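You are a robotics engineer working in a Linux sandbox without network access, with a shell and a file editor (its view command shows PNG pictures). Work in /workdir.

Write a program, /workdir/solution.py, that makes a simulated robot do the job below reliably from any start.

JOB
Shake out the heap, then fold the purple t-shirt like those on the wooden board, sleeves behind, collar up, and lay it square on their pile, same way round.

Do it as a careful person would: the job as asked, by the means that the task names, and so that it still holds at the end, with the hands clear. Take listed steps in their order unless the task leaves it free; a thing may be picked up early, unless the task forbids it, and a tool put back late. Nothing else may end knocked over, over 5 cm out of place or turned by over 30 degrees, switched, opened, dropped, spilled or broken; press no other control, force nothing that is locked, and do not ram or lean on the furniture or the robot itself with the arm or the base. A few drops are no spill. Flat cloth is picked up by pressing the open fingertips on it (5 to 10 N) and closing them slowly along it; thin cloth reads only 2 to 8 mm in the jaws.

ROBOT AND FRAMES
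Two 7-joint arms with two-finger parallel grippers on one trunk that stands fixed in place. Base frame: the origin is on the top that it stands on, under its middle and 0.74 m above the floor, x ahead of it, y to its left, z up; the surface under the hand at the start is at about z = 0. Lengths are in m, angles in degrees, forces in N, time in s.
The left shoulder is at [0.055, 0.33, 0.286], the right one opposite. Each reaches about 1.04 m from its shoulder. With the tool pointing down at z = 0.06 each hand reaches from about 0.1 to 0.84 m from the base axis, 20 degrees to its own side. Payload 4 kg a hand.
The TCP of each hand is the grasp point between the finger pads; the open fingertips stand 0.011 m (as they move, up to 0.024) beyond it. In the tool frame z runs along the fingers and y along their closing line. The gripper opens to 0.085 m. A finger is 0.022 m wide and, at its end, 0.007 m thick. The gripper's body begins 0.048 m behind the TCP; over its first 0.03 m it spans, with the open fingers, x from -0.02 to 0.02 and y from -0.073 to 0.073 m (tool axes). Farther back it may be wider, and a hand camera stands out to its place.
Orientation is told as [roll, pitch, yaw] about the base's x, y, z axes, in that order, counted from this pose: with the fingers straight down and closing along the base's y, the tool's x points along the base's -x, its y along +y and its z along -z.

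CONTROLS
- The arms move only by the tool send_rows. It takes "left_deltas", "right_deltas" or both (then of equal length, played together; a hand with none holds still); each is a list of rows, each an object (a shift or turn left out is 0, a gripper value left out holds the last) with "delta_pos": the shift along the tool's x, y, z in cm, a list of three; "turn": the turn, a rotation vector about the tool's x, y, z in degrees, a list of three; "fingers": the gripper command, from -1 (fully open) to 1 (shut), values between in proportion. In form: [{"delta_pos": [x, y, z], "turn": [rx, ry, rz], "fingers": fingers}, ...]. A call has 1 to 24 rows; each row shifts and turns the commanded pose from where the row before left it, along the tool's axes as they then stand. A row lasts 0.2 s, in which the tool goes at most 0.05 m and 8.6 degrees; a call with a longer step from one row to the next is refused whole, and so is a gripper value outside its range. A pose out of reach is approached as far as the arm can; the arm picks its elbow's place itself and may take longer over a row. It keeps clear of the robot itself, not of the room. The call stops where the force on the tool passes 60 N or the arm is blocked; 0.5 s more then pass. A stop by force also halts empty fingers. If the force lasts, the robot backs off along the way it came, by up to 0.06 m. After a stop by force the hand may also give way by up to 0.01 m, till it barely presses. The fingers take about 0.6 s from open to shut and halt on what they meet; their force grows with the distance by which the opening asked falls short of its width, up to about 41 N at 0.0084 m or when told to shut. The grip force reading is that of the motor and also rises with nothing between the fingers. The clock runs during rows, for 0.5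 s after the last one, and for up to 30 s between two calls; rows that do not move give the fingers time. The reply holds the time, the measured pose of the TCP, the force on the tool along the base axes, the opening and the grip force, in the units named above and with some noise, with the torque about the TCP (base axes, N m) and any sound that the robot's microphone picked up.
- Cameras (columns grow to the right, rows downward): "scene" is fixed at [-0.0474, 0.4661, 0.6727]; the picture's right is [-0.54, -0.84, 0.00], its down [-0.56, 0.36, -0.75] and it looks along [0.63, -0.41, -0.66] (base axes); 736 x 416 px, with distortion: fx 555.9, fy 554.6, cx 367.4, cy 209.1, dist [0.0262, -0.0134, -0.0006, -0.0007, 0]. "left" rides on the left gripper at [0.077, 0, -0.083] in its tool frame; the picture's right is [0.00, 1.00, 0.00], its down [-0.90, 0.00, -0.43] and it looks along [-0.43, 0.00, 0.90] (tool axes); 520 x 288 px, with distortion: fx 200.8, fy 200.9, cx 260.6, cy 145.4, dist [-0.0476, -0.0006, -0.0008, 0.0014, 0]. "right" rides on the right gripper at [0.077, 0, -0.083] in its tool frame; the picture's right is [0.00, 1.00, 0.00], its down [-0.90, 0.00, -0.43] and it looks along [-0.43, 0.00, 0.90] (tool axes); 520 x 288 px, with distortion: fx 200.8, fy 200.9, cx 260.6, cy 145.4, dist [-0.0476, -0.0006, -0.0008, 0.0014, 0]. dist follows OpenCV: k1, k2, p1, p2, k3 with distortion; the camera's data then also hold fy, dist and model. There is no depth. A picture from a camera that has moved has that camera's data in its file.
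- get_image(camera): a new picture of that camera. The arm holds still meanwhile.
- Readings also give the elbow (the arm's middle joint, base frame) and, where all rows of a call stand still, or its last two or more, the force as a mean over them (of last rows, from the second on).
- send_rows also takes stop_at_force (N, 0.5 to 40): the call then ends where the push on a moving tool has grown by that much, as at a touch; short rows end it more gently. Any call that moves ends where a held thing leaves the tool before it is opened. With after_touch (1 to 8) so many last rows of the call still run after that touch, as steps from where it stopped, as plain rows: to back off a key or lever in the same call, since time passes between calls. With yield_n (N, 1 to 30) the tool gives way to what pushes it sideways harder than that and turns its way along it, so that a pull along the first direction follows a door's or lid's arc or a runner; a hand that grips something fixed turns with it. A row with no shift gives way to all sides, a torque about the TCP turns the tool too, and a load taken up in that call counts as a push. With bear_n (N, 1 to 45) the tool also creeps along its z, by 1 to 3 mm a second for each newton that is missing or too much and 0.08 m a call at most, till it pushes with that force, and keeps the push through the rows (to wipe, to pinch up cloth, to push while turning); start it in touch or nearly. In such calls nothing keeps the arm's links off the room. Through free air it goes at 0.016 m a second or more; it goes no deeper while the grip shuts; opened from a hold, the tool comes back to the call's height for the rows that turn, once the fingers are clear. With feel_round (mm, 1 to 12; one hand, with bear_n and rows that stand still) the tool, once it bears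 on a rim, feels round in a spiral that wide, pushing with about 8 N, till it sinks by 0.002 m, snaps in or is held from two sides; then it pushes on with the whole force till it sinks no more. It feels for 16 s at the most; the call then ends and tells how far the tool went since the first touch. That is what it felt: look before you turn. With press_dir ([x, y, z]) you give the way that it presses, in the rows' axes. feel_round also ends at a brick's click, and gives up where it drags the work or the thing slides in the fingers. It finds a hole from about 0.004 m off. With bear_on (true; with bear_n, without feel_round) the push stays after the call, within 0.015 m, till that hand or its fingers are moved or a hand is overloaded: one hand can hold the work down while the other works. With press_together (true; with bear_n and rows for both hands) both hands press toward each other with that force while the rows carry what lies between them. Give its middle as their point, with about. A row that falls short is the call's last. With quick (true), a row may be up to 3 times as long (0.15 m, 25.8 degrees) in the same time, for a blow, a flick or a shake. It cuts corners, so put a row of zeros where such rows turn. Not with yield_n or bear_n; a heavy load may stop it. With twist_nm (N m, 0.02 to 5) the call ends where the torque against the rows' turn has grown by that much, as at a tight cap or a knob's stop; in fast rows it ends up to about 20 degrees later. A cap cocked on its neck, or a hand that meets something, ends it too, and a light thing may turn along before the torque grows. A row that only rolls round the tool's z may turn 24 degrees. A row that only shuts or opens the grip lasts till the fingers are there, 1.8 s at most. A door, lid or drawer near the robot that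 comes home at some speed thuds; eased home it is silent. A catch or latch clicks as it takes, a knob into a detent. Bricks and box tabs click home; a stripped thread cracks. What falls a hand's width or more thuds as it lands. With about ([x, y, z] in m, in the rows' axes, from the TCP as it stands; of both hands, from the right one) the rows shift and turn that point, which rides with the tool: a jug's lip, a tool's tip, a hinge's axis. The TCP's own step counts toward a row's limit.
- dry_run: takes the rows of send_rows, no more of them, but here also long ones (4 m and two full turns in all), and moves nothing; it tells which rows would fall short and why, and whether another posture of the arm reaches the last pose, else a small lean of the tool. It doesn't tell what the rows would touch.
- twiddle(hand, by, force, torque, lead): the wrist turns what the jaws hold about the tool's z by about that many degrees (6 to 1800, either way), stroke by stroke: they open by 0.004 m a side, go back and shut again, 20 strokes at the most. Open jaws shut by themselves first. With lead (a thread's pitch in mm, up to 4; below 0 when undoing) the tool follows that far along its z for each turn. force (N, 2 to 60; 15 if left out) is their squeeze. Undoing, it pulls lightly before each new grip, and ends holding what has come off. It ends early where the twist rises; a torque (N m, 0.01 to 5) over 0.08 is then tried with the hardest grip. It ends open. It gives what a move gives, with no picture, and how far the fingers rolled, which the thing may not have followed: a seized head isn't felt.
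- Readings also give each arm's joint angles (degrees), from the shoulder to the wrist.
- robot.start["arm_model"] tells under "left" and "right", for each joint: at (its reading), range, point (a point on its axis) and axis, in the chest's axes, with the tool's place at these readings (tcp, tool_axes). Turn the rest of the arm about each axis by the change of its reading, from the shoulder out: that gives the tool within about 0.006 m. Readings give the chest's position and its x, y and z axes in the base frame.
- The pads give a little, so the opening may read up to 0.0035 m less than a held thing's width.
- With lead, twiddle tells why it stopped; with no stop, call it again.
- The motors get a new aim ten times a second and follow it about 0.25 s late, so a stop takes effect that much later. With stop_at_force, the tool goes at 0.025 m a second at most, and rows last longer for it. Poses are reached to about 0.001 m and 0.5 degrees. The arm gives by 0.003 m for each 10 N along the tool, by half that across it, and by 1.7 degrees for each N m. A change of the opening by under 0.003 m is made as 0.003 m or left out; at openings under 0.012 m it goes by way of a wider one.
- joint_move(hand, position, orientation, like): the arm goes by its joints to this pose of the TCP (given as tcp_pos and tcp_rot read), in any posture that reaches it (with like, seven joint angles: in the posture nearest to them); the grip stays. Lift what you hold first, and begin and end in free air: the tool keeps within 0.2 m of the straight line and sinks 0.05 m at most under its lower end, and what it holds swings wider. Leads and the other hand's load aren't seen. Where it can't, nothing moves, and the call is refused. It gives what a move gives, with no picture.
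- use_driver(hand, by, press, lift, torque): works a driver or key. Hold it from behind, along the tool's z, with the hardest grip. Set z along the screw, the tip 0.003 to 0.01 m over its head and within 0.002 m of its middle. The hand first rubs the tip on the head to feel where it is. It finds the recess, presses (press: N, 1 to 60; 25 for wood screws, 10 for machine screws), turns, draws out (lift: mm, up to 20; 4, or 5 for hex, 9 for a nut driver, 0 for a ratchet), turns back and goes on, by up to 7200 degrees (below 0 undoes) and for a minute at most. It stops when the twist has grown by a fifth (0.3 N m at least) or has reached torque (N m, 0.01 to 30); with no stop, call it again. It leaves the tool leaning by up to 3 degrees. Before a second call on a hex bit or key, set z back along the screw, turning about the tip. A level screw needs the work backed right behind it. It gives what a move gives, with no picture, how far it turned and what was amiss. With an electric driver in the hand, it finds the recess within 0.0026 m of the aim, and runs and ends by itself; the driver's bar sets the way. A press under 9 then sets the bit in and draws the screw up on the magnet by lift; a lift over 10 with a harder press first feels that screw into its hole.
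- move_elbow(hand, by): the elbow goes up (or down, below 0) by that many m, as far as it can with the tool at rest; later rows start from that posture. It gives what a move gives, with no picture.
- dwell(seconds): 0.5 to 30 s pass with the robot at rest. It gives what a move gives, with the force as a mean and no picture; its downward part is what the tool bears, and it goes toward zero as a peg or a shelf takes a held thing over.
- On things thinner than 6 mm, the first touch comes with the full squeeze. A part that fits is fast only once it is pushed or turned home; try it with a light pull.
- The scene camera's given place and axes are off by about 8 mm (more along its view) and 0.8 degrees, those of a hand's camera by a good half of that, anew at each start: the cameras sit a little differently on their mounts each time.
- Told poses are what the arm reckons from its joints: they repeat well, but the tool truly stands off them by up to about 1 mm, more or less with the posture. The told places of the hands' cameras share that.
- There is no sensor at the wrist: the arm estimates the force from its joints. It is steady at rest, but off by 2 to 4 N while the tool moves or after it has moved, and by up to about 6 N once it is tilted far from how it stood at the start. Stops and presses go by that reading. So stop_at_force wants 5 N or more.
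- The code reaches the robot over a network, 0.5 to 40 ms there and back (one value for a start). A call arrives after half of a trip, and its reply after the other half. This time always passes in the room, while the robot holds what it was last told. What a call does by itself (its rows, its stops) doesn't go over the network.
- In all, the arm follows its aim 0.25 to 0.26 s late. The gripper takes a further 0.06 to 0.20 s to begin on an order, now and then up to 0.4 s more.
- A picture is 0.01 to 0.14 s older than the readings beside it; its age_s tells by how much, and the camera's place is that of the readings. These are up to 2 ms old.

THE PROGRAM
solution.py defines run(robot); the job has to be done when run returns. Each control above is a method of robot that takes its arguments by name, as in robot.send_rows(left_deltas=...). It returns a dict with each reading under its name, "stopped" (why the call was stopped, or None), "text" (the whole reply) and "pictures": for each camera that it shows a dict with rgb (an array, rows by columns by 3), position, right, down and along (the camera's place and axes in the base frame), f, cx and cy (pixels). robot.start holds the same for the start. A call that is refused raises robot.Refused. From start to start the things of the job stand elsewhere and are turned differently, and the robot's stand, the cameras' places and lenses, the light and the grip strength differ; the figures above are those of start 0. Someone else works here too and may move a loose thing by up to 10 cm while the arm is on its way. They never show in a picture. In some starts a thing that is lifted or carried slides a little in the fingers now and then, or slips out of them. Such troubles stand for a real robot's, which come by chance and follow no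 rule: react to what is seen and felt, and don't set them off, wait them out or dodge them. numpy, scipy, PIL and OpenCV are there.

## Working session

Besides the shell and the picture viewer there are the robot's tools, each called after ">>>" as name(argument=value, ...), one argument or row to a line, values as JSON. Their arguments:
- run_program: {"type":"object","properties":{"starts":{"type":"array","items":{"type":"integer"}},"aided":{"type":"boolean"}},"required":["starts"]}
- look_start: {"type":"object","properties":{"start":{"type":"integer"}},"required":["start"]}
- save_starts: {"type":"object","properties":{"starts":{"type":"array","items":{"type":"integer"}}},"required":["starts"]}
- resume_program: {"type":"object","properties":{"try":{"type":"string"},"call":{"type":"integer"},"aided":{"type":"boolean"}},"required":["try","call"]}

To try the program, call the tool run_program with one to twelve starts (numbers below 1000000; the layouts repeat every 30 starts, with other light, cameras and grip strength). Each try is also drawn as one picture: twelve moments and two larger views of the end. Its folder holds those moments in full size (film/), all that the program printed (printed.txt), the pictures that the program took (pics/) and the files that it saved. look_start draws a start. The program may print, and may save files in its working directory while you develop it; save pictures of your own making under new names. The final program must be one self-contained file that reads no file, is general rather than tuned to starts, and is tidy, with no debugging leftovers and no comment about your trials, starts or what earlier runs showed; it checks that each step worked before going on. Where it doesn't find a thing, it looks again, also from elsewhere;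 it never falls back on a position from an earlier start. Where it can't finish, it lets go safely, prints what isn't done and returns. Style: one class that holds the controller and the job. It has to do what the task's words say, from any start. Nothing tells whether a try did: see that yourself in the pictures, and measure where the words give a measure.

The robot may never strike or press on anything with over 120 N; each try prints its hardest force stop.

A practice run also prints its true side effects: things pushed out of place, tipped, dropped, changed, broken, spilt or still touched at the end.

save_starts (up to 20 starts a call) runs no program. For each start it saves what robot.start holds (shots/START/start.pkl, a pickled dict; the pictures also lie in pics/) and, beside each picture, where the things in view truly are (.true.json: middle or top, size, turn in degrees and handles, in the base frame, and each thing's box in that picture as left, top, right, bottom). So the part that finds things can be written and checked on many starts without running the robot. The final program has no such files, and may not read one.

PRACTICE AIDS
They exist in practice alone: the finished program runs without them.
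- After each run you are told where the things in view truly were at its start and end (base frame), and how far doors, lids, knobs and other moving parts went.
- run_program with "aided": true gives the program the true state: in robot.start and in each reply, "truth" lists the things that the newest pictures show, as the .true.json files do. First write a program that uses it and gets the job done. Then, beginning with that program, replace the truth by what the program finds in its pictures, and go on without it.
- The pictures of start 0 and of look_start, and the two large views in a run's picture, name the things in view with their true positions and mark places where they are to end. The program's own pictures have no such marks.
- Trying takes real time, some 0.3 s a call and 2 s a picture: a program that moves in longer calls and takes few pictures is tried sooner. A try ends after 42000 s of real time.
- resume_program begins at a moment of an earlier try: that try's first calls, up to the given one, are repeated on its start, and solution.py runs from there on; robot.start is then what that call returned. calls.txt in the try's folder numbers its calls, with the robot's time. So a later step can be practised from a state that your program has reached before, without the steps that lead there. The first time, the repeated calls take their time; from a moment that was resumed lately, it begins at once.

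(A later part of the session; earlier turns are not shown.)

```bash
cd /workdir && ls -la . src dev && wc -l src/*
```

```text
.:
total 120
drwxr-xr-x   9 agent agent  4096 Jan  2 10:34 .
drwxr-xr-x  22 root  root   4096 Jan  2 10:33 ..
drwxr-xr-x   2 agent agent  4096 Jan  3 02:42 dev
drwxr-xr-x   7 agent agent  4096 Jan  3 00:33 old
drwxr-xr-x   2 agent agent  4096 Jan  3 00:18 pics
drwxr-xr-x 107 agent agent  4096 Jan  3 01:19 runs
drwxr-xr-x  22 agent agent  4096 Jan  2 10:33 shots
-rw-r--r--   1 agent agent 70014 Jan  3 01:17 solution.py
drwxr-xr-x   2 agent agent  4096 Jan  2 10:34 src
drwxr-xr-x   3 agent agent  4096 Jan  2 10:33 start0

dev:
total 216
drwxr-xr-x 2 agent agent 4096 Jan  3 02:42 .
drwxr-xr-x 9 agent agent 4096 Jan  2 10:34 ..
-rwxr-xr-x 1 agent agent  259 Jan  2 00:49 b.sh
-rw-r--r-- 1 agent agent 1220 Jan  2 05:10 body.py
-rw-r--r-- 1 agent agent 1627 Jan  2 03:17 c1.py
-rw-r--r-- 1 agent agent 6365 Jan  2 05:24 dbg.py
-rw-r--r-- 1 agent agent  966 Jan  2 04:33 dims.py
-rw-r--r-- 1 agent agent  623 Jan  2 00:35 e1.py
-rw-r--r-- 1 agent agent 2532 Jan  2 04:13 e10.py
-rw-r--r-- 1 agent agent 3439 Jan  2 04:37 e11.py
-rw-r--r-- 1 agent agent  352 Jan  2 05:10 e12.py
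-rw-r--r-- 1 agent agent  604 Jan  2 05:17 e13.py
-rw-r--r-- 1 agent agent  371 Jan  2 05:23 e14.py
-rw-r--r-- 1 agent agent  102 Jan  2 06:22 e15.py
-rw-r--r-- 1 agent agent 1931 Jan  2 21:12 e16.py
-rw-r--r-- 1 agent agent  810 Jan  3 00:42 e17.py
-rw-r--r-- 1 agent agent  639 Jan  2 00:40 e2.py
-rw-r--r-- 1 agent agent  288 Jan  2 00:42 e3.py
-rw-r--r-- 1 agent agent  788 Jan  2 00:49 e4.py
-rw-r--r-- 1 agent agent 2411 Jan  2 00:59 e5.py
-rw-r--r-- 1 agent agent  104 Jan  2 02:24 e6.py
-rw-r--r-- 1 agent agent 1065 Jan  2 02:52 e7.py
-rw-r--r-- 1 agent agent  642 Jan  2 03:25 e8.py
-rw-r--r-- 1 agent agent  672 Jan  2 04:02 e9.py
-rw-r--r-- 1 agent agent  343 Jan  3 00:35 ed.py
-rwxr-xr-x 1 agent agent  536 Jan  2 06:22 f.sh
-rw-r--r-- 1 agent agent 2082 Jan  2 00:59 fake.py
-rw-r--r-- 1 agent agent 2142 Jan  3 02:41 fin.py
-rw-r--r-- 1 agent agent 1622 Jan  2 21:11 flap.py
-rw-r--r-- 1 agent agent 1496 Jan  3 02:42 gap.py
-rw-r--r-- 1 agent agent 1881 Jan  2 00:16 geo.py
-rw-r--r-- 1 agent agent 3331 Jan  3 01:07 j.py
-rw-r--r-- 1 agent agent 1515 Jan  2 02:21 k1.py
-rw-r--r-- 1 agent agent 2872 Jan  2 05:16 k2.py
-rw-r--r-- 1 agent agent  341 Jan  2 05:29 k3.py
-rw-r--r-- 1 agent agent 1979 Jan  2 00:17 kin.py
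-rw-r--r-- 1 agent agent 8682 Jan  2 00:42 lib.py
-rwxr-xr-x 1 agent agent  122 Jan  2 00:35 mk.sh
-rw-r--r-- 1 agent agent  654 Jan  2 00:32 mont.py
-rw-r--r-- 1 agent agent  871 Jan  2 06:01 pl.py
-rw-r--r-- 1 agent agent  565 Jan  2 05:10 postov.py
-rw-r--r-- 1 agent agent  584 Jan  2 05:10 postpics.py
-rw-r--r-- 1 agent agent 1166 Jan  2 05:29 rep.py
-rw-r--r-- 1 agent agent 3167 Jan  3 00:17 see.py
-rwxr-xr-x 1 agent agent  375 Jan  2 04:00 sheet.sh
-rwxr-xr-x 1 agent agent  314 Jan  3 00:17 sum.sh
-rw-r--r-- 1 agent agent 1354 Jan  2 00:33 t1.py
-rw-r--r-- 1 agent agent  449 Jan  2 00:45 t2.py
-rw-r--r-- 1 agent agent 1487 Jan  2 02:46 top.py
-rw-r--r-- 1 agent agent 2632 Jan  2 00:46 vis.py
-rw-r--r-- 1 agent agent 1874 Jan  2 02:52 x.py

src:
total 80
drwxr-xr-x 2 agent agent  4096 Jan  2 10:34 .
drwxr-xr-x 9 agent agent  4096 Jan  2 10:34 ..
-rw-r--r-- 1 agent agent  8460 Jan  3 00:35 00_head.py
-rw-r--r-- 1 agent agent 18425 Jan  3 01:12 10_plan.py
-rw-r--r-- 1 agent agent  7206 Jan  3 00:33 20_move.py
-rw-r--r-- 1 agent agent  9221 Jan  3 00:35 30_see.py
-rw-r--r-- 1 agent agent 16904 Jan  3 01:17 40_job.py
  198 src/00_head.py
  311 src/10_plan.py
  128 src/20_move.py
  154 src/30_see.py
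  301 src/40_job.py
 1092 total
```

```bash
cd /workdir && cat src/00_head.py src/10_plan.py
```

```text
"""Shake out a t-shirt, fold it and lay it on the pile, with two arms that stand in a corner.

Places are in the table's frame: the base frame turned so that x points at the right wall and y at
the left wall. Lengths are in m, angles in degrees. A hand's pose is the place of its shut fingertips
and the rotation matrix of the tool.
"""
from collections import namedtuple

import cv2
import numpy as np
from scipy import linalg, ndimage
from scipy.spatial import KDTree
from scipy.spatial.transform import Rotation

HANDS = ("left", "right")
OTHER = {"left": "right", "right": "left"}
X, Y, UP = np.eye(3)
TOOL_AT_REST = np.diag([-1.0, 1.0, -1.0])
ROW_TIME, MAX_ROWS, FULL_OPENING, TIP = 0.2, 24, 0.085, 0.024
CAMERA_PLACE = np.array([0.077, 0.0, -0.083 - TIP])
CAMERA_ALONG, CAMERA_UP = np.array([-0.43, 0.0, 0.90]), np.array([0.90, 0.0, 0.43])
# Balls (place in the tool frame, radius) that cover the fingers, the gripper and its cameras.
HAND_BALLS = np.array([
    [0, 0, -0.005, 0.018], [0, 0.04, -0.055, 0.026], [0, -0.04, -0.055, 0.026],
    [0, 0, -0.105, 0.042], [0.077, 0, -0.088, 0.024], [0.06, 0.025, -0.155, 0.026],
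    [0.06, -0.025, -0.155, 0.026], [0, 0, -0.17, 0.04], [0, 0, -0.24, 0.04]])
# Capsules (two ends, radius) that cover the robot's camera mast.
MAST = np.array([[0, 0, 0, 0, 0, 0.06, 0.05], [0.03, 0.03, 0.1, -0.06, -0.06, 0.1, 0.035],
                 [0, 0, 0.1, -0.118, -0.118, 0.73, 0.025], [-0.118, -0.118, 0.73, -0.118, -0.118, 0.865, 0.025],
                 [-0.096, -0.066, 0.85, -0.066, -0.096, 0.85, 0.045]])
SHELF_DEPTH, SHELF_HEIGHT, PINBOARD_DEPTH = 0.20, 0.865, 0.015
MARGIN, FREE_KNOTS, JOINT_SPEED = 0.03, 12, 55.0
CELL = 0.002
THINNEST, THICKEST, PILE_TOP = 0.0008, 0.02, 0.047
# The folded shirt's size; the open shirt's length, and how far below the collar its print is.
FOLDED_LENGTH, FOLDED_WIDTH, SHIRT_LENGTH, PRINT_DEPTH = 0.361, 0.284, 0.65, 0.247
ROUNDS = 8
# For the hands that look: the camera's place, and the azimuth of the picture's top.
WHOLE_VIEW = {"left": (np.array([0.15, 0.32, 0.55]), -5), "right": (np.array([0.3, 0.08, 0.55]), 95)}
END_VIEW, HEM_VIEW = {"left": (np.array([0.14, 0.29, 0.45]), -5)}, {"left": (np.array([0.13, 0.15, 0.5]), 43)}
# The corners of the table's working space (up to the walls) and of its side with the pile.
WORK_SIDE, PILE_SIDE = ((-0.3, -0.2), (0.9, 0.9)), ((-0.45, -0.95), (0.35, -0.03))

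# Where a hand's shut fingertips are to go and how the tool is to stand, with the tolerances of the
# place, of the closing line's azimuth (spin) and slope (tilt), and of the fingers' direction (lean).
# hang is the length of the cloth below the hand; the way to a free goal is the planner's choice.
# beyond is how far an edge that both hands hold straight reaches past this one.
Goal = namedtuple("Goal", "p R shift spin tilt lean hang free beyond",
                  defaults=(0.001, 2.0, 1.0, 2.0, 0.0, False, 0.0))
# A thing seen from above: the places of its cells, its outline (anticlockwise, a point each CELL),
# which points of the outline are in plain sight, and the cells of other colours within it.
Shape = namedtuple("Shape", "cells line plain marks")
# A folded shirt: its middle, the way to its collar, its length and its width.
Packet = namedtuple("Packet", "middle up length width")


class Setback(Exception):
    """A step did not work; the job goes on from what is seen next."""


class Miss(Setback):
    """A step did not begin; nothing has changed, so it can be tried again."""


def unit(v):
    v = np.asarray(v, float)
    return v / np.maximum(np.linalg.norm(v, axis=-1, keepdims=True), 1e-12)


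def toward(azimuth, elevation=0.0):
    a, e = np.radians([azimuth, elevation])
    return np.array([np.cos(a) * np.cos(e), np.sin(a) * np.cos(e), np.sin(e)])


def azimuth(v):
    return float(np.degrees(np.arctan2(v[1], v[0])))


def at(p, z):
    """The place over p at the height z."""
    return np.array([p[0], p[1], z], float)


def turn(vector):
    """The rotation matrices of rotation vectors in degrees."""
    v = np.asarray(vector, float)
    return Rotation.from_rotvec(v.reshape(-1, 3), degrees=True).as_matrix().reshape(v.shape + (3,))


def turn_of(R):
    """The rotation vectors in degrees of rotation matrices."""
    w = np.stack([R[..., 2, 1] - R[..., 1, 2], R[..., 0, 2] - R[..., 2, 0],
                  R[..., 1, 0] - R[..., 0, 1]], -1) / 2
    cosine = (R[..., 0, 0] + R[..., 1, 1] + R[..., 2, 2] - 1) / 2
    return unit(w) * np.degrees(np.arctan2(np.linalg.norm(w, axis=-1), cosine))[..., None]


def frame(z, x):
    """The rotation with this z axis and its x axis as near to x as may be."""
    z = unit(z)
    x = unit(x - z * np.dot(x, z))
    return np.stack([x, np.cross(z, x), z], 1)


def down(camera_side, lean=0.0, lean_to=0.0):
    """The tool pointing down, its camera toward an azimuth, the fingers leant toward another."""
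    return turn(lean * toward(lean_to - 90)) @ frame(-UP, toward(camera_side))


def looking(place, target, picture_up):
    """The pose that sets a hand's camera at a place and aims it at a target."""
    place = np.asarray(place, float)
    R = frame(target - place, picture_up) @ frame(CAMERA_ALONG, CAMERA_UP).T
    return place - R @ CAMERA_PLACE, R


def tip_setback(opening):
    """How far the fingertips draw back along the tool as they open."""
    return 0.057 * (1 - np.sqrt(1 - ((opening / 2 - 0.0062) / 0.057) ** 2))


def below(values, limit):
    return np.maximum(limit - values, 0)


def crowding(gaps, comfort):
    """The fault of gaps: slight below the comfortable width, grave below the margin."""
    return below(gaps, MARGIN) / 0.007 + below(gaps, comfort) / 0.08


def project(picture, points):
    """The pixels of points; those that the camera cannot see land far outside the picture."""
    d = np.asarray(points, float) - picture["position"]
    depth = d @ picture["along"]
    x, y = (d @ picture[k] / np.maximum(depth, 1e-3) for k in ("right", "down"))
    k1, k2, p1, p2, k3 = picture["dist"]
    r2 = x * x + y * y
    gain = 1 + r2 * (k1 + r2 * (k2 + r2 * k3))
    u = picture["f"] * (x * gain + 2 * p1 * x * y + p2 * (r2 + 2 * x * x)) + picture["cx"]
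    v = picture["fy"] * (y * gain + p1 * (r2 + 2 * y * y) + 2 * p2 * x * y) + picture["cy"]
    widest = 1.6 * (picture["cx"] ** 2 + picture["cy"] ** 2) / picture["f"] ** 2
    return np.where(((depth < 0.01) | (r2 > widest))[..., None], -1e4, np.stack([u, v], -1))


def rays(picture, pixels):
    pixels = np.asarray(pixels, float)
    K = np.array([[picture["f"], 0, picture["cx"]], [0, picture["fy"], picture["cy"]], [0, 0, 1]])
    n = cv2.undistortPoints(pixels.reshape(-1, 1, 2), K, np.array(picture["dist"], float))
    n = n.reshape(pixels.shape)
    return unit(n[..., :1] * picture["right"] + n[..., 1:] * picture["down"] + picture["along"])


def on_level(picture, pixels, z):
    """Where the rays of pixels meet the level plane at the height z."""
    d = rays(picture, pixels)
    return picture["position"] + d * ((z - picture["position"][2]) / d[..., 2])[..., None]


def sample(picture, values, points):
    """Per-pixel values as seen at a 2D array of points; NaN outside the picture."""
    uv = project(picture, points).astype(np.float32)
    return cv2.remap(values.astype(np.float32), uv[..., 0], uv[..., 1], cv2.INTER_LINEAR,
                     borderValue=(np.nan,) * 4)


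def purple(picture):
    r, g, b = cv2.split(cv2.GaussianBlur(picture["rgb"].astype(np.float32), (0, 0), 0.8) + 4)
    return (b > 1.13 * g) & (b > 0.93 * r) & (r > 0.98 * g) & (b > 22)


def pink(picture):
    r, g, b = cv2.split(cv2.GaussianBlur(picture["rgb"].astype(np.float32), (0, 0), 0.8) + 4)
    return (r > 1.2 * g) & (b > 0.88 * g) & (b < 0.97 * r) & (g > 60)


def resampled(line, step):
    arc = np.r_[0, np.cumsum(np.linalg.norm(np.diff(line, axis=0), axis=1))]
    return np.stack([np.interp(np.arange(0, arc[-1], step), arc, column) for column in line.T], 1)


def subdivided(path, parts):
    """A path without its first point, each of its steps cut in parts."""
    return np.linspace(path[:-1], path[1:], parts + 1, axis=1)[:, 1:].reshape(-1, path.shape[1])


def later(tracks, count):
    """Tracks without their first knots."""
    return [{key: values[count:] for key, values in track.items()} for track in tracks]


def disc(radius):
    return cv2.getStructuringElement(cv2.MORPH_ELLIPSE, (2 * int(radius / CELL) + 1,) * 2)


def left_of(v):
    return np.cross(UP, v)


class ShirtFolder:
    """The controller of both arms and the job."""

    def __init__(self, robot):
        self.robot = robot
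        self.reading = robot.start
        self.random = np.random.default_rng(0)
        self.to_table = np.eye(3)
        self.mount_errors = {hand: self.mount_error(hand) for hand in HANDS}
        self.free = {hand: self.free_pixels(hand) for hand in HANDS}
        self.to_table, self.walls = self.find_corner()
        self.arms = {hand: self.arm_model(hand) for hand in HANDS}
        self.aim = {hand: self.pose(hand) for hand in HANDS}
        self.floor = 0.17
        self.route = None
        self.holders = set()
        self.sleeve_side = None

    # ---------------------------------------------------------------- kinematics

    def arm_model(self, hand):
        start = self.robot.start
        model = start["arm_model"][hand]
        axes = np.array(start["chest axes"]) @ self.to_table.T
        origin = self.to_table @ start["chest position"]
        axis = unit(model["axis"] @ axes)
        tool = np.array(model["tool_axes"]) @ axes
        return dict(at=np.array(model["at"]), range=np.array(model["range"]), axis=axis,
                    cross=np.array([np.cross(np.eye(3), a) for a in axis]),
                    point=model["point"] @ axes + origin, tool=frame(tool[2], tool[0]),
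                    tip=model["tcp"] @ axes + origin + TIP * tool[2])

    def forward(self, hand, q):
        """For n postures: the fingertips, the tool's axes, the joints' points and the Jacobian."""
        arm, n = self.arms[hand], len(q)
        angle = np.radians(q - arm["at"])[:, :, None, None]
        K = arm["cross"]
        turns = np.eye(3) + np.sin(angle) * K + (1 - np.cos(angle)) * (K @ K)
        R, shift = np.tile(np.eye(3), (n, 1, 1)), np.zeros((n, 3))
        points, axes = np.empty((2, n, 7, 3))
        for i in range(7):
            points[:, i], axes[:, i] = R @ arm["point"][i] + shift, R @ arm["axis"][i]
            R = R @ turns[:, i]
            shift = points[:, i] - R @ arm["point"][i]
        tip = R @ arm["tip"] + shift
        return tip, R @ arm["tool"], points, np.dstack([np.cross(axes, tip[:, None] - points), axes])

    def follow(self, hand, q, p, R, turning, steps):
        """Postures near q that come close to poses; turning weighs the rotation against the place."""
        limits = self.arms[hand]["range"]
        weight = np.repeat([1.0, turning], 3)
        for _ in range(steps):
            tip, tool, _, J = self.forward(hand, q)
            error = np.hstack([p - tip, np.radians(turn_of(R @ tool.transpose(0, 2, 1)))]) * weight
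            J = J * weight
            gram = J.transpose(0, 2, 1) @ J + 2e-4 * np.eye(6)
            dq = np.degrees(J @ np.linalg.solve(gram, error[..., None]))[..., 0]
            q = q + dq * np.minimum(1, 30 / (np.abs(dq).max(1, keepdims=True) + 1e-9))
            q = np.clip(q, limits[:, 0] + 3, limits[:, 1] - 3)
        return q

    @staticmethod
    def ball_gaps(a, b):
        """The gap from each ball (place, radius) of a to the nearest one of b, in n scenes."""
        square = ((a[..., :3] ** 2).sum(-1)[:, :, None] + (b[..., :3] ** 2).sum(-1)[:, None]
                  - 2 * a[..., :3] @ b[..., :3].transpose(0, 2, 1))
        return (np.sqrt(np.abs(square)) - b[:, None, :, 3]).min(2) - a[..., 3]

    @staticmethod
    def post_gaps(balls):
        """The gaps of balls to the camera mast between the arms."""
        start, run = MAST[:, :3], MAST[:, 3:6] - MAST[:, :3]
        offset = balls[:, :, None, :3] - start
        share = np.clip((offset * run).sum(-1) / (run * run).sum(-1), 0, 1)
        gaps = np.linalg.norm(offset - share[..., None] * run, axis=-1) - MAST[:, 6]
        return gaps.min(2) - balls[..., 3]

    def arm_terms(self, hand, q, track):
        """For n postures and their goals: weighted faults, the flaw (over 1: unfit), the balls that
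        cover the arm, and the joint motion that only swings the elbow."""
        tip, tool, points, J = self.forward(hand, q)
        shoulder, elbow, wrist = points[:, 1], points[:, 3], points[:, 5]
        centres = [shoulder * [1, 1, k] for k in (0.2, 0.45, 0.72)]
        centres += [shoulder + (elbow - shoulder) * k for k in (0, 0.2, 0.4, 0.6, 0.8)]
        centres += [elbow + J[:, 3, 3:] * k for k in (-0.02, 0.02)]
        centres += [elbow + (wrist - elbow) * k for k in (0.25, 0.5, 0.75, 1)]
        gripper = tip[:, None] + (HAND_BALLS[:, :3] - TIP * UP) @ tool.transpose(0, 2, 1)
        radii = np.r_[[0.05] * 3, 0.06, [0.05] * 6, [0.045] * 4, HAND_BALLS[:, 3]]
        balls = np.dstack([np.hstack([np.stack(centres, 1), gripper]), np.tile(radii, (len(q), 1))])
        x, y, z, r = np.moveaxis(balls[:, 4:], 2, 0)
        shelf = np.hypot(below(x, self.walls[0] - SHELF_DEPTH), below(z, SHELF_HEIGHT))
        pinboard = PINBOARD_DEPTH * np.clip(z / 0.1 - 1, 0, 1)
        gaps = np.hstack([np.minimum(shelf, self.walls[0] - x - pinboard) - r, self.walls[1] - y - r,
                          self.post_gaps(balls[:, 4:]), np.delete(z - r, 10, 1) + 0.015,
                          self.ball_gaps(balls[:, 13:], balls[:, :7]) - 0.01])
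        limits = self.arms[hand]["range"]
        ends = np.minimum(q - limits[:, 0], limits[:, 1] - q)
        swing = np.stack([(-1) ** i * np.linalg.det(np.delete(J, i, 1)) for i in range(7)], 1)
        sines, cosines = np.sin(np.radians(q)), np.cos(np.radians(q))
        faults = np.hstack([
            (tip - track["p"]) * track["p_weight"],
            ((tool - track["R"])[:, :, 1:] * track["R_weight"]).reshape(-1, 6),
            crowding(gaps, 0.07), below(ends, 16) / 3 + below(ends, 40) / 25,
            q[:, [2, 4]] / 75, below(q[:, 5:6], 25) / 30,
            below(z - r, track["floor"] - 0.04) / 0.01,
            below(-tool[:, 2, 2:], -0.1) * (track["hang"] > 0) / 0.08,
            below(np.hypot(sines[:, [1, 5, 1]], np.c_[cosines[:, [2, 4]], sines[:, 5]]), 0.65) / 0.06,
            below(q[:, 3:4], 38) / 4])
        flaw = np.maximum(np.abs(faults[:, :9]).max(1) / 3.5,
                          below(np.minimum(gaps.min(1), ends.min(1) / 500), MARGIN) / (MARGIN - 0.006))
        return faults, flaw, balls, unit(swing)

    def pair_terms(self, left, right, tracks):
        """Weighted faults of the arms' balls against each other and the cloth, and the flaw."""
        gaps = self.ball_gaps(left[:, 4:], right[:, 4:])
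        columns = np.hstack([self.ball_gaps(left[:, 8:], right[:, :4]),
                             self.ball_gaps(right[:, 8:], left[:, :4])])
        gaps = np.hstack([gaps, columns])
        hangs, beyond = ([track[key] for track in tracks] for key in ("hang", "beyond"))
        a = np.where(hangs[0] > 0, left[:, 14, :3], right[:, 14, :3])
        b = np.where(hangs[1] > 0, right[:, 14, :3], a)
        edge, hang = unit(b - a), np.maximum(*hangs)
        a, b = a - edge * beyond[0], b + edge * beyond[1]
        cloth = np.stack([a + (b - a) * across - UP * (0.1 + below(0.1, hang) * depth)
                          for across in (0, 0.25, 0.5, 0.75, 1) for depth in (0.05, 0.35, 0.7, 1)], 1)
        cloth = np.dstack([cloth[..., :2], np.maximum(cloth[..., 2], 0), cloth[..., 0] * 0 + 0.04])
        brush = np.minimum(self.ball_gaps(cloth, np.hstack([left[:, :14], right[:, :14]])),
                           self.post_gaps(cloth))
        stretch = (np.linalg.norm(left[:, 14, :3] - right[:, 14, :3], axis=1, keepdims=True)
                   - np.linalg.norm(tracks[0]["p"] - tracks[1]["p"], axis=1, keepdims=True))
        square = np.stack([UP / 0.05 + 0 * edge] + [unit(arm[:, i, :3] - arm[:, j, :3]) / 0.2
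                          for arm in (left, right) for i, j in ((15, 16), (14, 17))], 1)
        faults = np.hstack([crowding(gaps - 0.01, 0.11), below(brush, 0.02) * (hang > 0) / 0.015,
                            np.maximum(stretch / 0.002, -stretch / 0.015) * (np.minimum(*hangs) > 0),
                            (square @ edge[..., None])[..., 0] * (beyond[0] > 0)])
        return faults, below(gaps.min(1), MARGIN) / (MARGIN - 0.006)

    # ---------------------------------------------------------------- planning

    def tracks(self, stages):
        """Each hand's goals spread over knots, and the number of knots in each stage.

        A hand without a goal in a stage goes where it must to make room for the other; a hand that
        holds cloth takes the nearer of the two rolls that give its goal's closing line.
        """
        lasts = {hand: Goal(*self.aim[hand], None) for hand in HANDS}
        knots, counts = {hand: [] for hand in HANDS}, []
        for stage in stages:
            count = max(FREE_KNOTS if goal.free else int(np.linalg.norm(goal.p - lasts[h].p) / 0.045) + 1
                        for h, goal in stage.items())
            counts.append(count)
            for hand in HANDS:
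                last, goal = lasts[hand], stage.get(hand)
                if goal is None:
                    goal = last._replace(shift=1e3, spin=1e6, tilt=1e6, lean=1e6, hang=0.0, free=True, beyond=0.0)
                if goal.hang and goal.R[:, 0] @ last.R[:, 0] < 0:
                    goal = goal._replace(R=goal.R * [-1, -1, 1])
                before = goal if last.shift is None or goal.free else last
                ends = [np.r_[np.ones(3) * g.shift, np.radians([g.spin, g.spin, g.tilt] + [g.lean] * 3)]
                        for g in (before, goal)]
                rotation = Rotation.from_matrix(goal.R @ last.R.T).as_rotvec(degrees=True)
                for share in np.arange(1, count + 1) / count:
                    between = goal.free and (share < 1 or hand not in stage)
                    weight = (not between) / (ends[0] + (ends[1] - ends[0]) * share)
                    height = self.aim[hand][0][2] + 0.04 * len(knots[hand])
                    knots[hand].append(dict(
                        p=last.p + (goal.p - last.p) * share, R=turn(rotation * share) @ last.R,
                        p_weight=weight[:3], R_weight=weight[3:].reshape(2, 3).T, hang=[goal.hang],
                        beyond=[goal.beyond],
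                        floor=[min(self.floor, height) * between], free=[goal.free],
                        slack=[min(goal.spin, goal.lean, goal.tilt), goal.spin, goal.lean]))
                lasts[hand] = goal
        return [{key: np.array([knot[key] for knot in knots[hand]]) for key in knots[hand][0]}
                for hand in HANDS], counts

    def guesses(self, hand, track, counts, may_flip, n=48):
        """n rough joint paths along a track, and for each whether the tool is rolled half a turn."""
        rnd, q = self.random, np.tile(self.joints(hand), (n, 1))
        flip = np.where(may_flip & (rnd.random(n) < 0.5), -1, 1)
        roll = np.stack([flip, flip, np.ones(n)], 1)[:, None]
        noise = rnd.normal(0, 1, (n, 3)) * rnd.random((n, 1))
        path = []
        for end, count in zip(np.cumsum(counts), counts):
            tilt, spin, lean = np.minimum(track["slack"][end - 1], 50)
            offset = turn(noise * [(tilt + lean) / 2, (tilt + lean) / 2, spin])
            if not track["p_weight"][end - 1].any():
                path += [q] * count
            elif track["free"][end - 1, 0]:
                seeds = q + rnd.normal(0, 1, (n, 7)) * rnd.uniform(0, 70, (n, 1))
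                seeds[::2, [2, 4]] *= 0.25
                goal = self.follow(hand, seeds, track["p"][end - 1],
                                   offset @ track["R"][end - 1] * roll, 0.3, 16)
                bow = rnd.normal(0, 1, (n, 7)) * rnd.uniform(0, 20, (n, 1))
                path += [q + (goal - q) * s + bow * np.sin(np.pi * s)
                         for s in np.arange(1, count + 1) / count]
            else:
                for k in range(end - count, end):
                    q = self.follow(hand, q, track["p"][k], offset @ track["R"][k] * roll,
                                    0.3 / (1 + tilt / 8), 2)
                    path.append(q)
            q = path[-1]
        return np.stack(path, 1), roll

    def path_terms(self, Q, tracks):
        """For n paths (n, knots, 14): the faults and flaws at each knot, and the elbows' swings."""
        n, count = Q.shape[:2]
        tracks = [{k: np.concatenate([v] * n) for k, v in track.items()} for track in tracks]
        q = Q.reshape(-1, 2, 7)
        faults, flaws, balls, swings = zip(*[self.arm_terms(hand, q[:, i], tracks[i])
                                             for i, hand in enumerate(HANDS)])
        pair, flaw = self.pair_terms(*balls, tracks)
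        return (np.hstack([*faults, pair]).reshape(n, count, -1),
                np.max([*flaws, flaw], 0).reshape(n, count), np.stack(swings, 1).reshape(n, count, 2, 7))

    def refine(self, Q, tracks, slip=12.0):
        """Bend a path till it meets its goals, keeps clear, and needs no swing of the elbows.

        Rows only steer the tool, and the arm follows them with the least joint motion; so only a
        path without such swings is the one that the arm takes. Gives the path, its cost and flaw.
        """
        count, now = len(Q), np.hstack([self.joints(hand) for hand in HANDS])
        steps = np.eye(count) - np.eye(count, k=-1)
        smooth = steps.T @ steps / 14 ** 2 + np.diff(steps, axis=0).T @ np.diff(steps, axis=0) / 12 ** 2
        smooth = np.kron(smooth, np.diag(np.tile([1, 1, 1, 1, 0.8, 0.8, 0.5], 2)))
        nudges = np.vstack([np.zeros(14), 0.02 * np.eye(14)])[:, None]
        knot, arm = np.arange(count)[:, None], np.arange(2)

        def measure(Q, faults, swings, slip):
            step = (steps @ (Q - now)).reshape(count, 2, 7)
            mean = (swings + np.vstack([swings[:1], swings[:-1]])) / 2
            drift, offset = (mean * step).sum(2), (Q - now).ravel()
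            cost = (faults ** 2).sum() + (drift ** 2).sum() / slip ** 2 + offset @ smooth @ offset
            return cost, step, mean, drift

        for _ in range(40):
            slip = max(0.2, slip * 0.7)
            faults, _, swings = self.path_terms(Q + nudges, tracks)
            cost, step, mean, drift = measure(Q, faults[0], swings[0], slip)
            J = (faults[1:] - faults[0]).transpose(1, 0, 2) / 0.02
            bend = (swings[1:] - swings[0]) / 0.02
            D = np.zeros((count, 2, count, 2, 7))
            for lag, sign in ((1, -1), (0, 1)):
                there = np.maximum(knot[:, 0] - lag, 0)
                part = np.einsum("ajkai,kai->kaj", bend.reshape(2, 7, count, 2, 7)[:, :, there], step)
                D[knot, arm, there[:, None], arm] += part / 2 + sign * mean * (knot >= lag)[..., None]
            D = D.reshape(2 * count, -1) / slip
            H = smooth + D.T @ D + linalg.block_diag(*(J @ J.transpose(0, 2, 1)))
            g = (smooth @ (Q - now).ravel() + D.T @ drift.ravel() / slip
                 + (J @ faults[0][..., None]).ravel())
            bands = np.array([np.pad(np.diagonal(H, -k), (0, k)) for k in range(min(42, len(H)))])
            trials = []
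            for damping in (0.002, 0.02, 0.2, 2, 20):
                damped = np.vstack([bands[0] + damping, bands[1:]])
                trials.append(Q - linalg.solveh_banded(damped, g, lower=True).reshape(Q.shape))
            faults, flaws, swings = self.path_terms(np.array(trials), tracks)
            results = [measure(t, f, s, slip) for t, f, s in zip(trials, faults, swings)]
            best = int(np.argmin([result[0] for result in results]))
            Q, gain = trials[best], 1 - results[best][0] / cost
            if slip == 0.2 and gain < 0.012:
                break
        return Q, results[best][0], self.rehearse(Q, tracks)

    def rehearse(self, Q, tracks):
        """The worst flaw on the paths that the arms take if their tools follow Q."""
        taken = []
        for hand, path in zip(HANDS, np.hsplit(Q, 2)):
            q = self.joints(hand)[None]
            poses = self.forward(hand, subdivided(np.vstack([q, path]), 3))
            taken.append([q := self.follow(hand, q, p, R, 0.3, 2) for p, R in zip(*poses[:2])])
        taken = np.dstack(taken)[:, 0]
        tracks = [{key: np.repeat(values, 3, 0) for key, values in track.items()} for track in tracks]
        for track in tracks:
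            for key in ("p_weight", "R_weight"):
                track[key][np.arange(len(taken)) % 3 < 2] = 0
        return max(self.path_terms(taken[None], tracks)[1][0, 2:].max(), np.abs(taken[2::3] - Q).max() / 12)

    def plan(self, stages, flips=(), attempts=8):
        """Set the route: a joint path of both arms through stages (goals for one hand or both).

        The hands among flips may stand rolled by half a turn against their goals.
        """
        tracks, counts = self.tracks(stages)
        choices = []
        for hand, track in zip(HANDS, tracks):
            Q, roll = self.guesses(hand, track, counts, hand in flips)
            many = {k: np.concatenate([v] * len(Q)) for k, v in track.items()}
            many["R"] = (track["R"] * roll[:, None]).reshape(-1, 3, 3)
            faults, _, balls, _ = self.arm_terms(hand, Q.reshape(-1, 7), many)
            faults, balls = faults.reshape(len(Q), -1), balls.reshape(len(Q), len(Q[0]), -1, 4)
            moves = np.diff(Q, axis=1, prepend=np.tile(self.joints(hand), (len(Q), 1, 1)))
            cost = 4 * np.log1p(faults ** 2 / 4).sum(1) + (moves ** 2).sum((1, 2)) / 14 ** 2
            choices.append([(cost[i], Q[i], {**track, "R": track["R"] * roll[i]}, balls[i])
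                            for i in np.argsort(cost)[:attempts]])
        pairs = [(a, b) for a in choices[0] for b in choices[1]]
        costs = [a[0] + b[0] + 4 * np.log1p(self.pair_terms(a[3], b[3], tracks)[0] ** 2 / 4).sum()
                 for a, b in pairs]
        costs, results = np.reshape(costs, (attempts, attempts)), []
        while len(results) < attempts:
            i, j = np.unravel_index(costs.argmin(), costs.shape)
            a, b = choices[0][i], choices[1][j]
            Q, cost, flaw = self.refine(np.hstack([a[1], b[1]]), [a[2], b[2]])
            results.append((max(flaw, 0.6), cost, Q, [a[2], b[2]]))
            costs[i] *= 2
            costs[:, j] *= 2
            flaw, cost, Q, tracks = min(results, key=lambda result: result[:2])
            if flaw < 0.6 + 0.04 * len(results):
                break
        if flaw > 1:
            raise Miss("there is no room for a move")
        self.route = Q, tracks, counts
```

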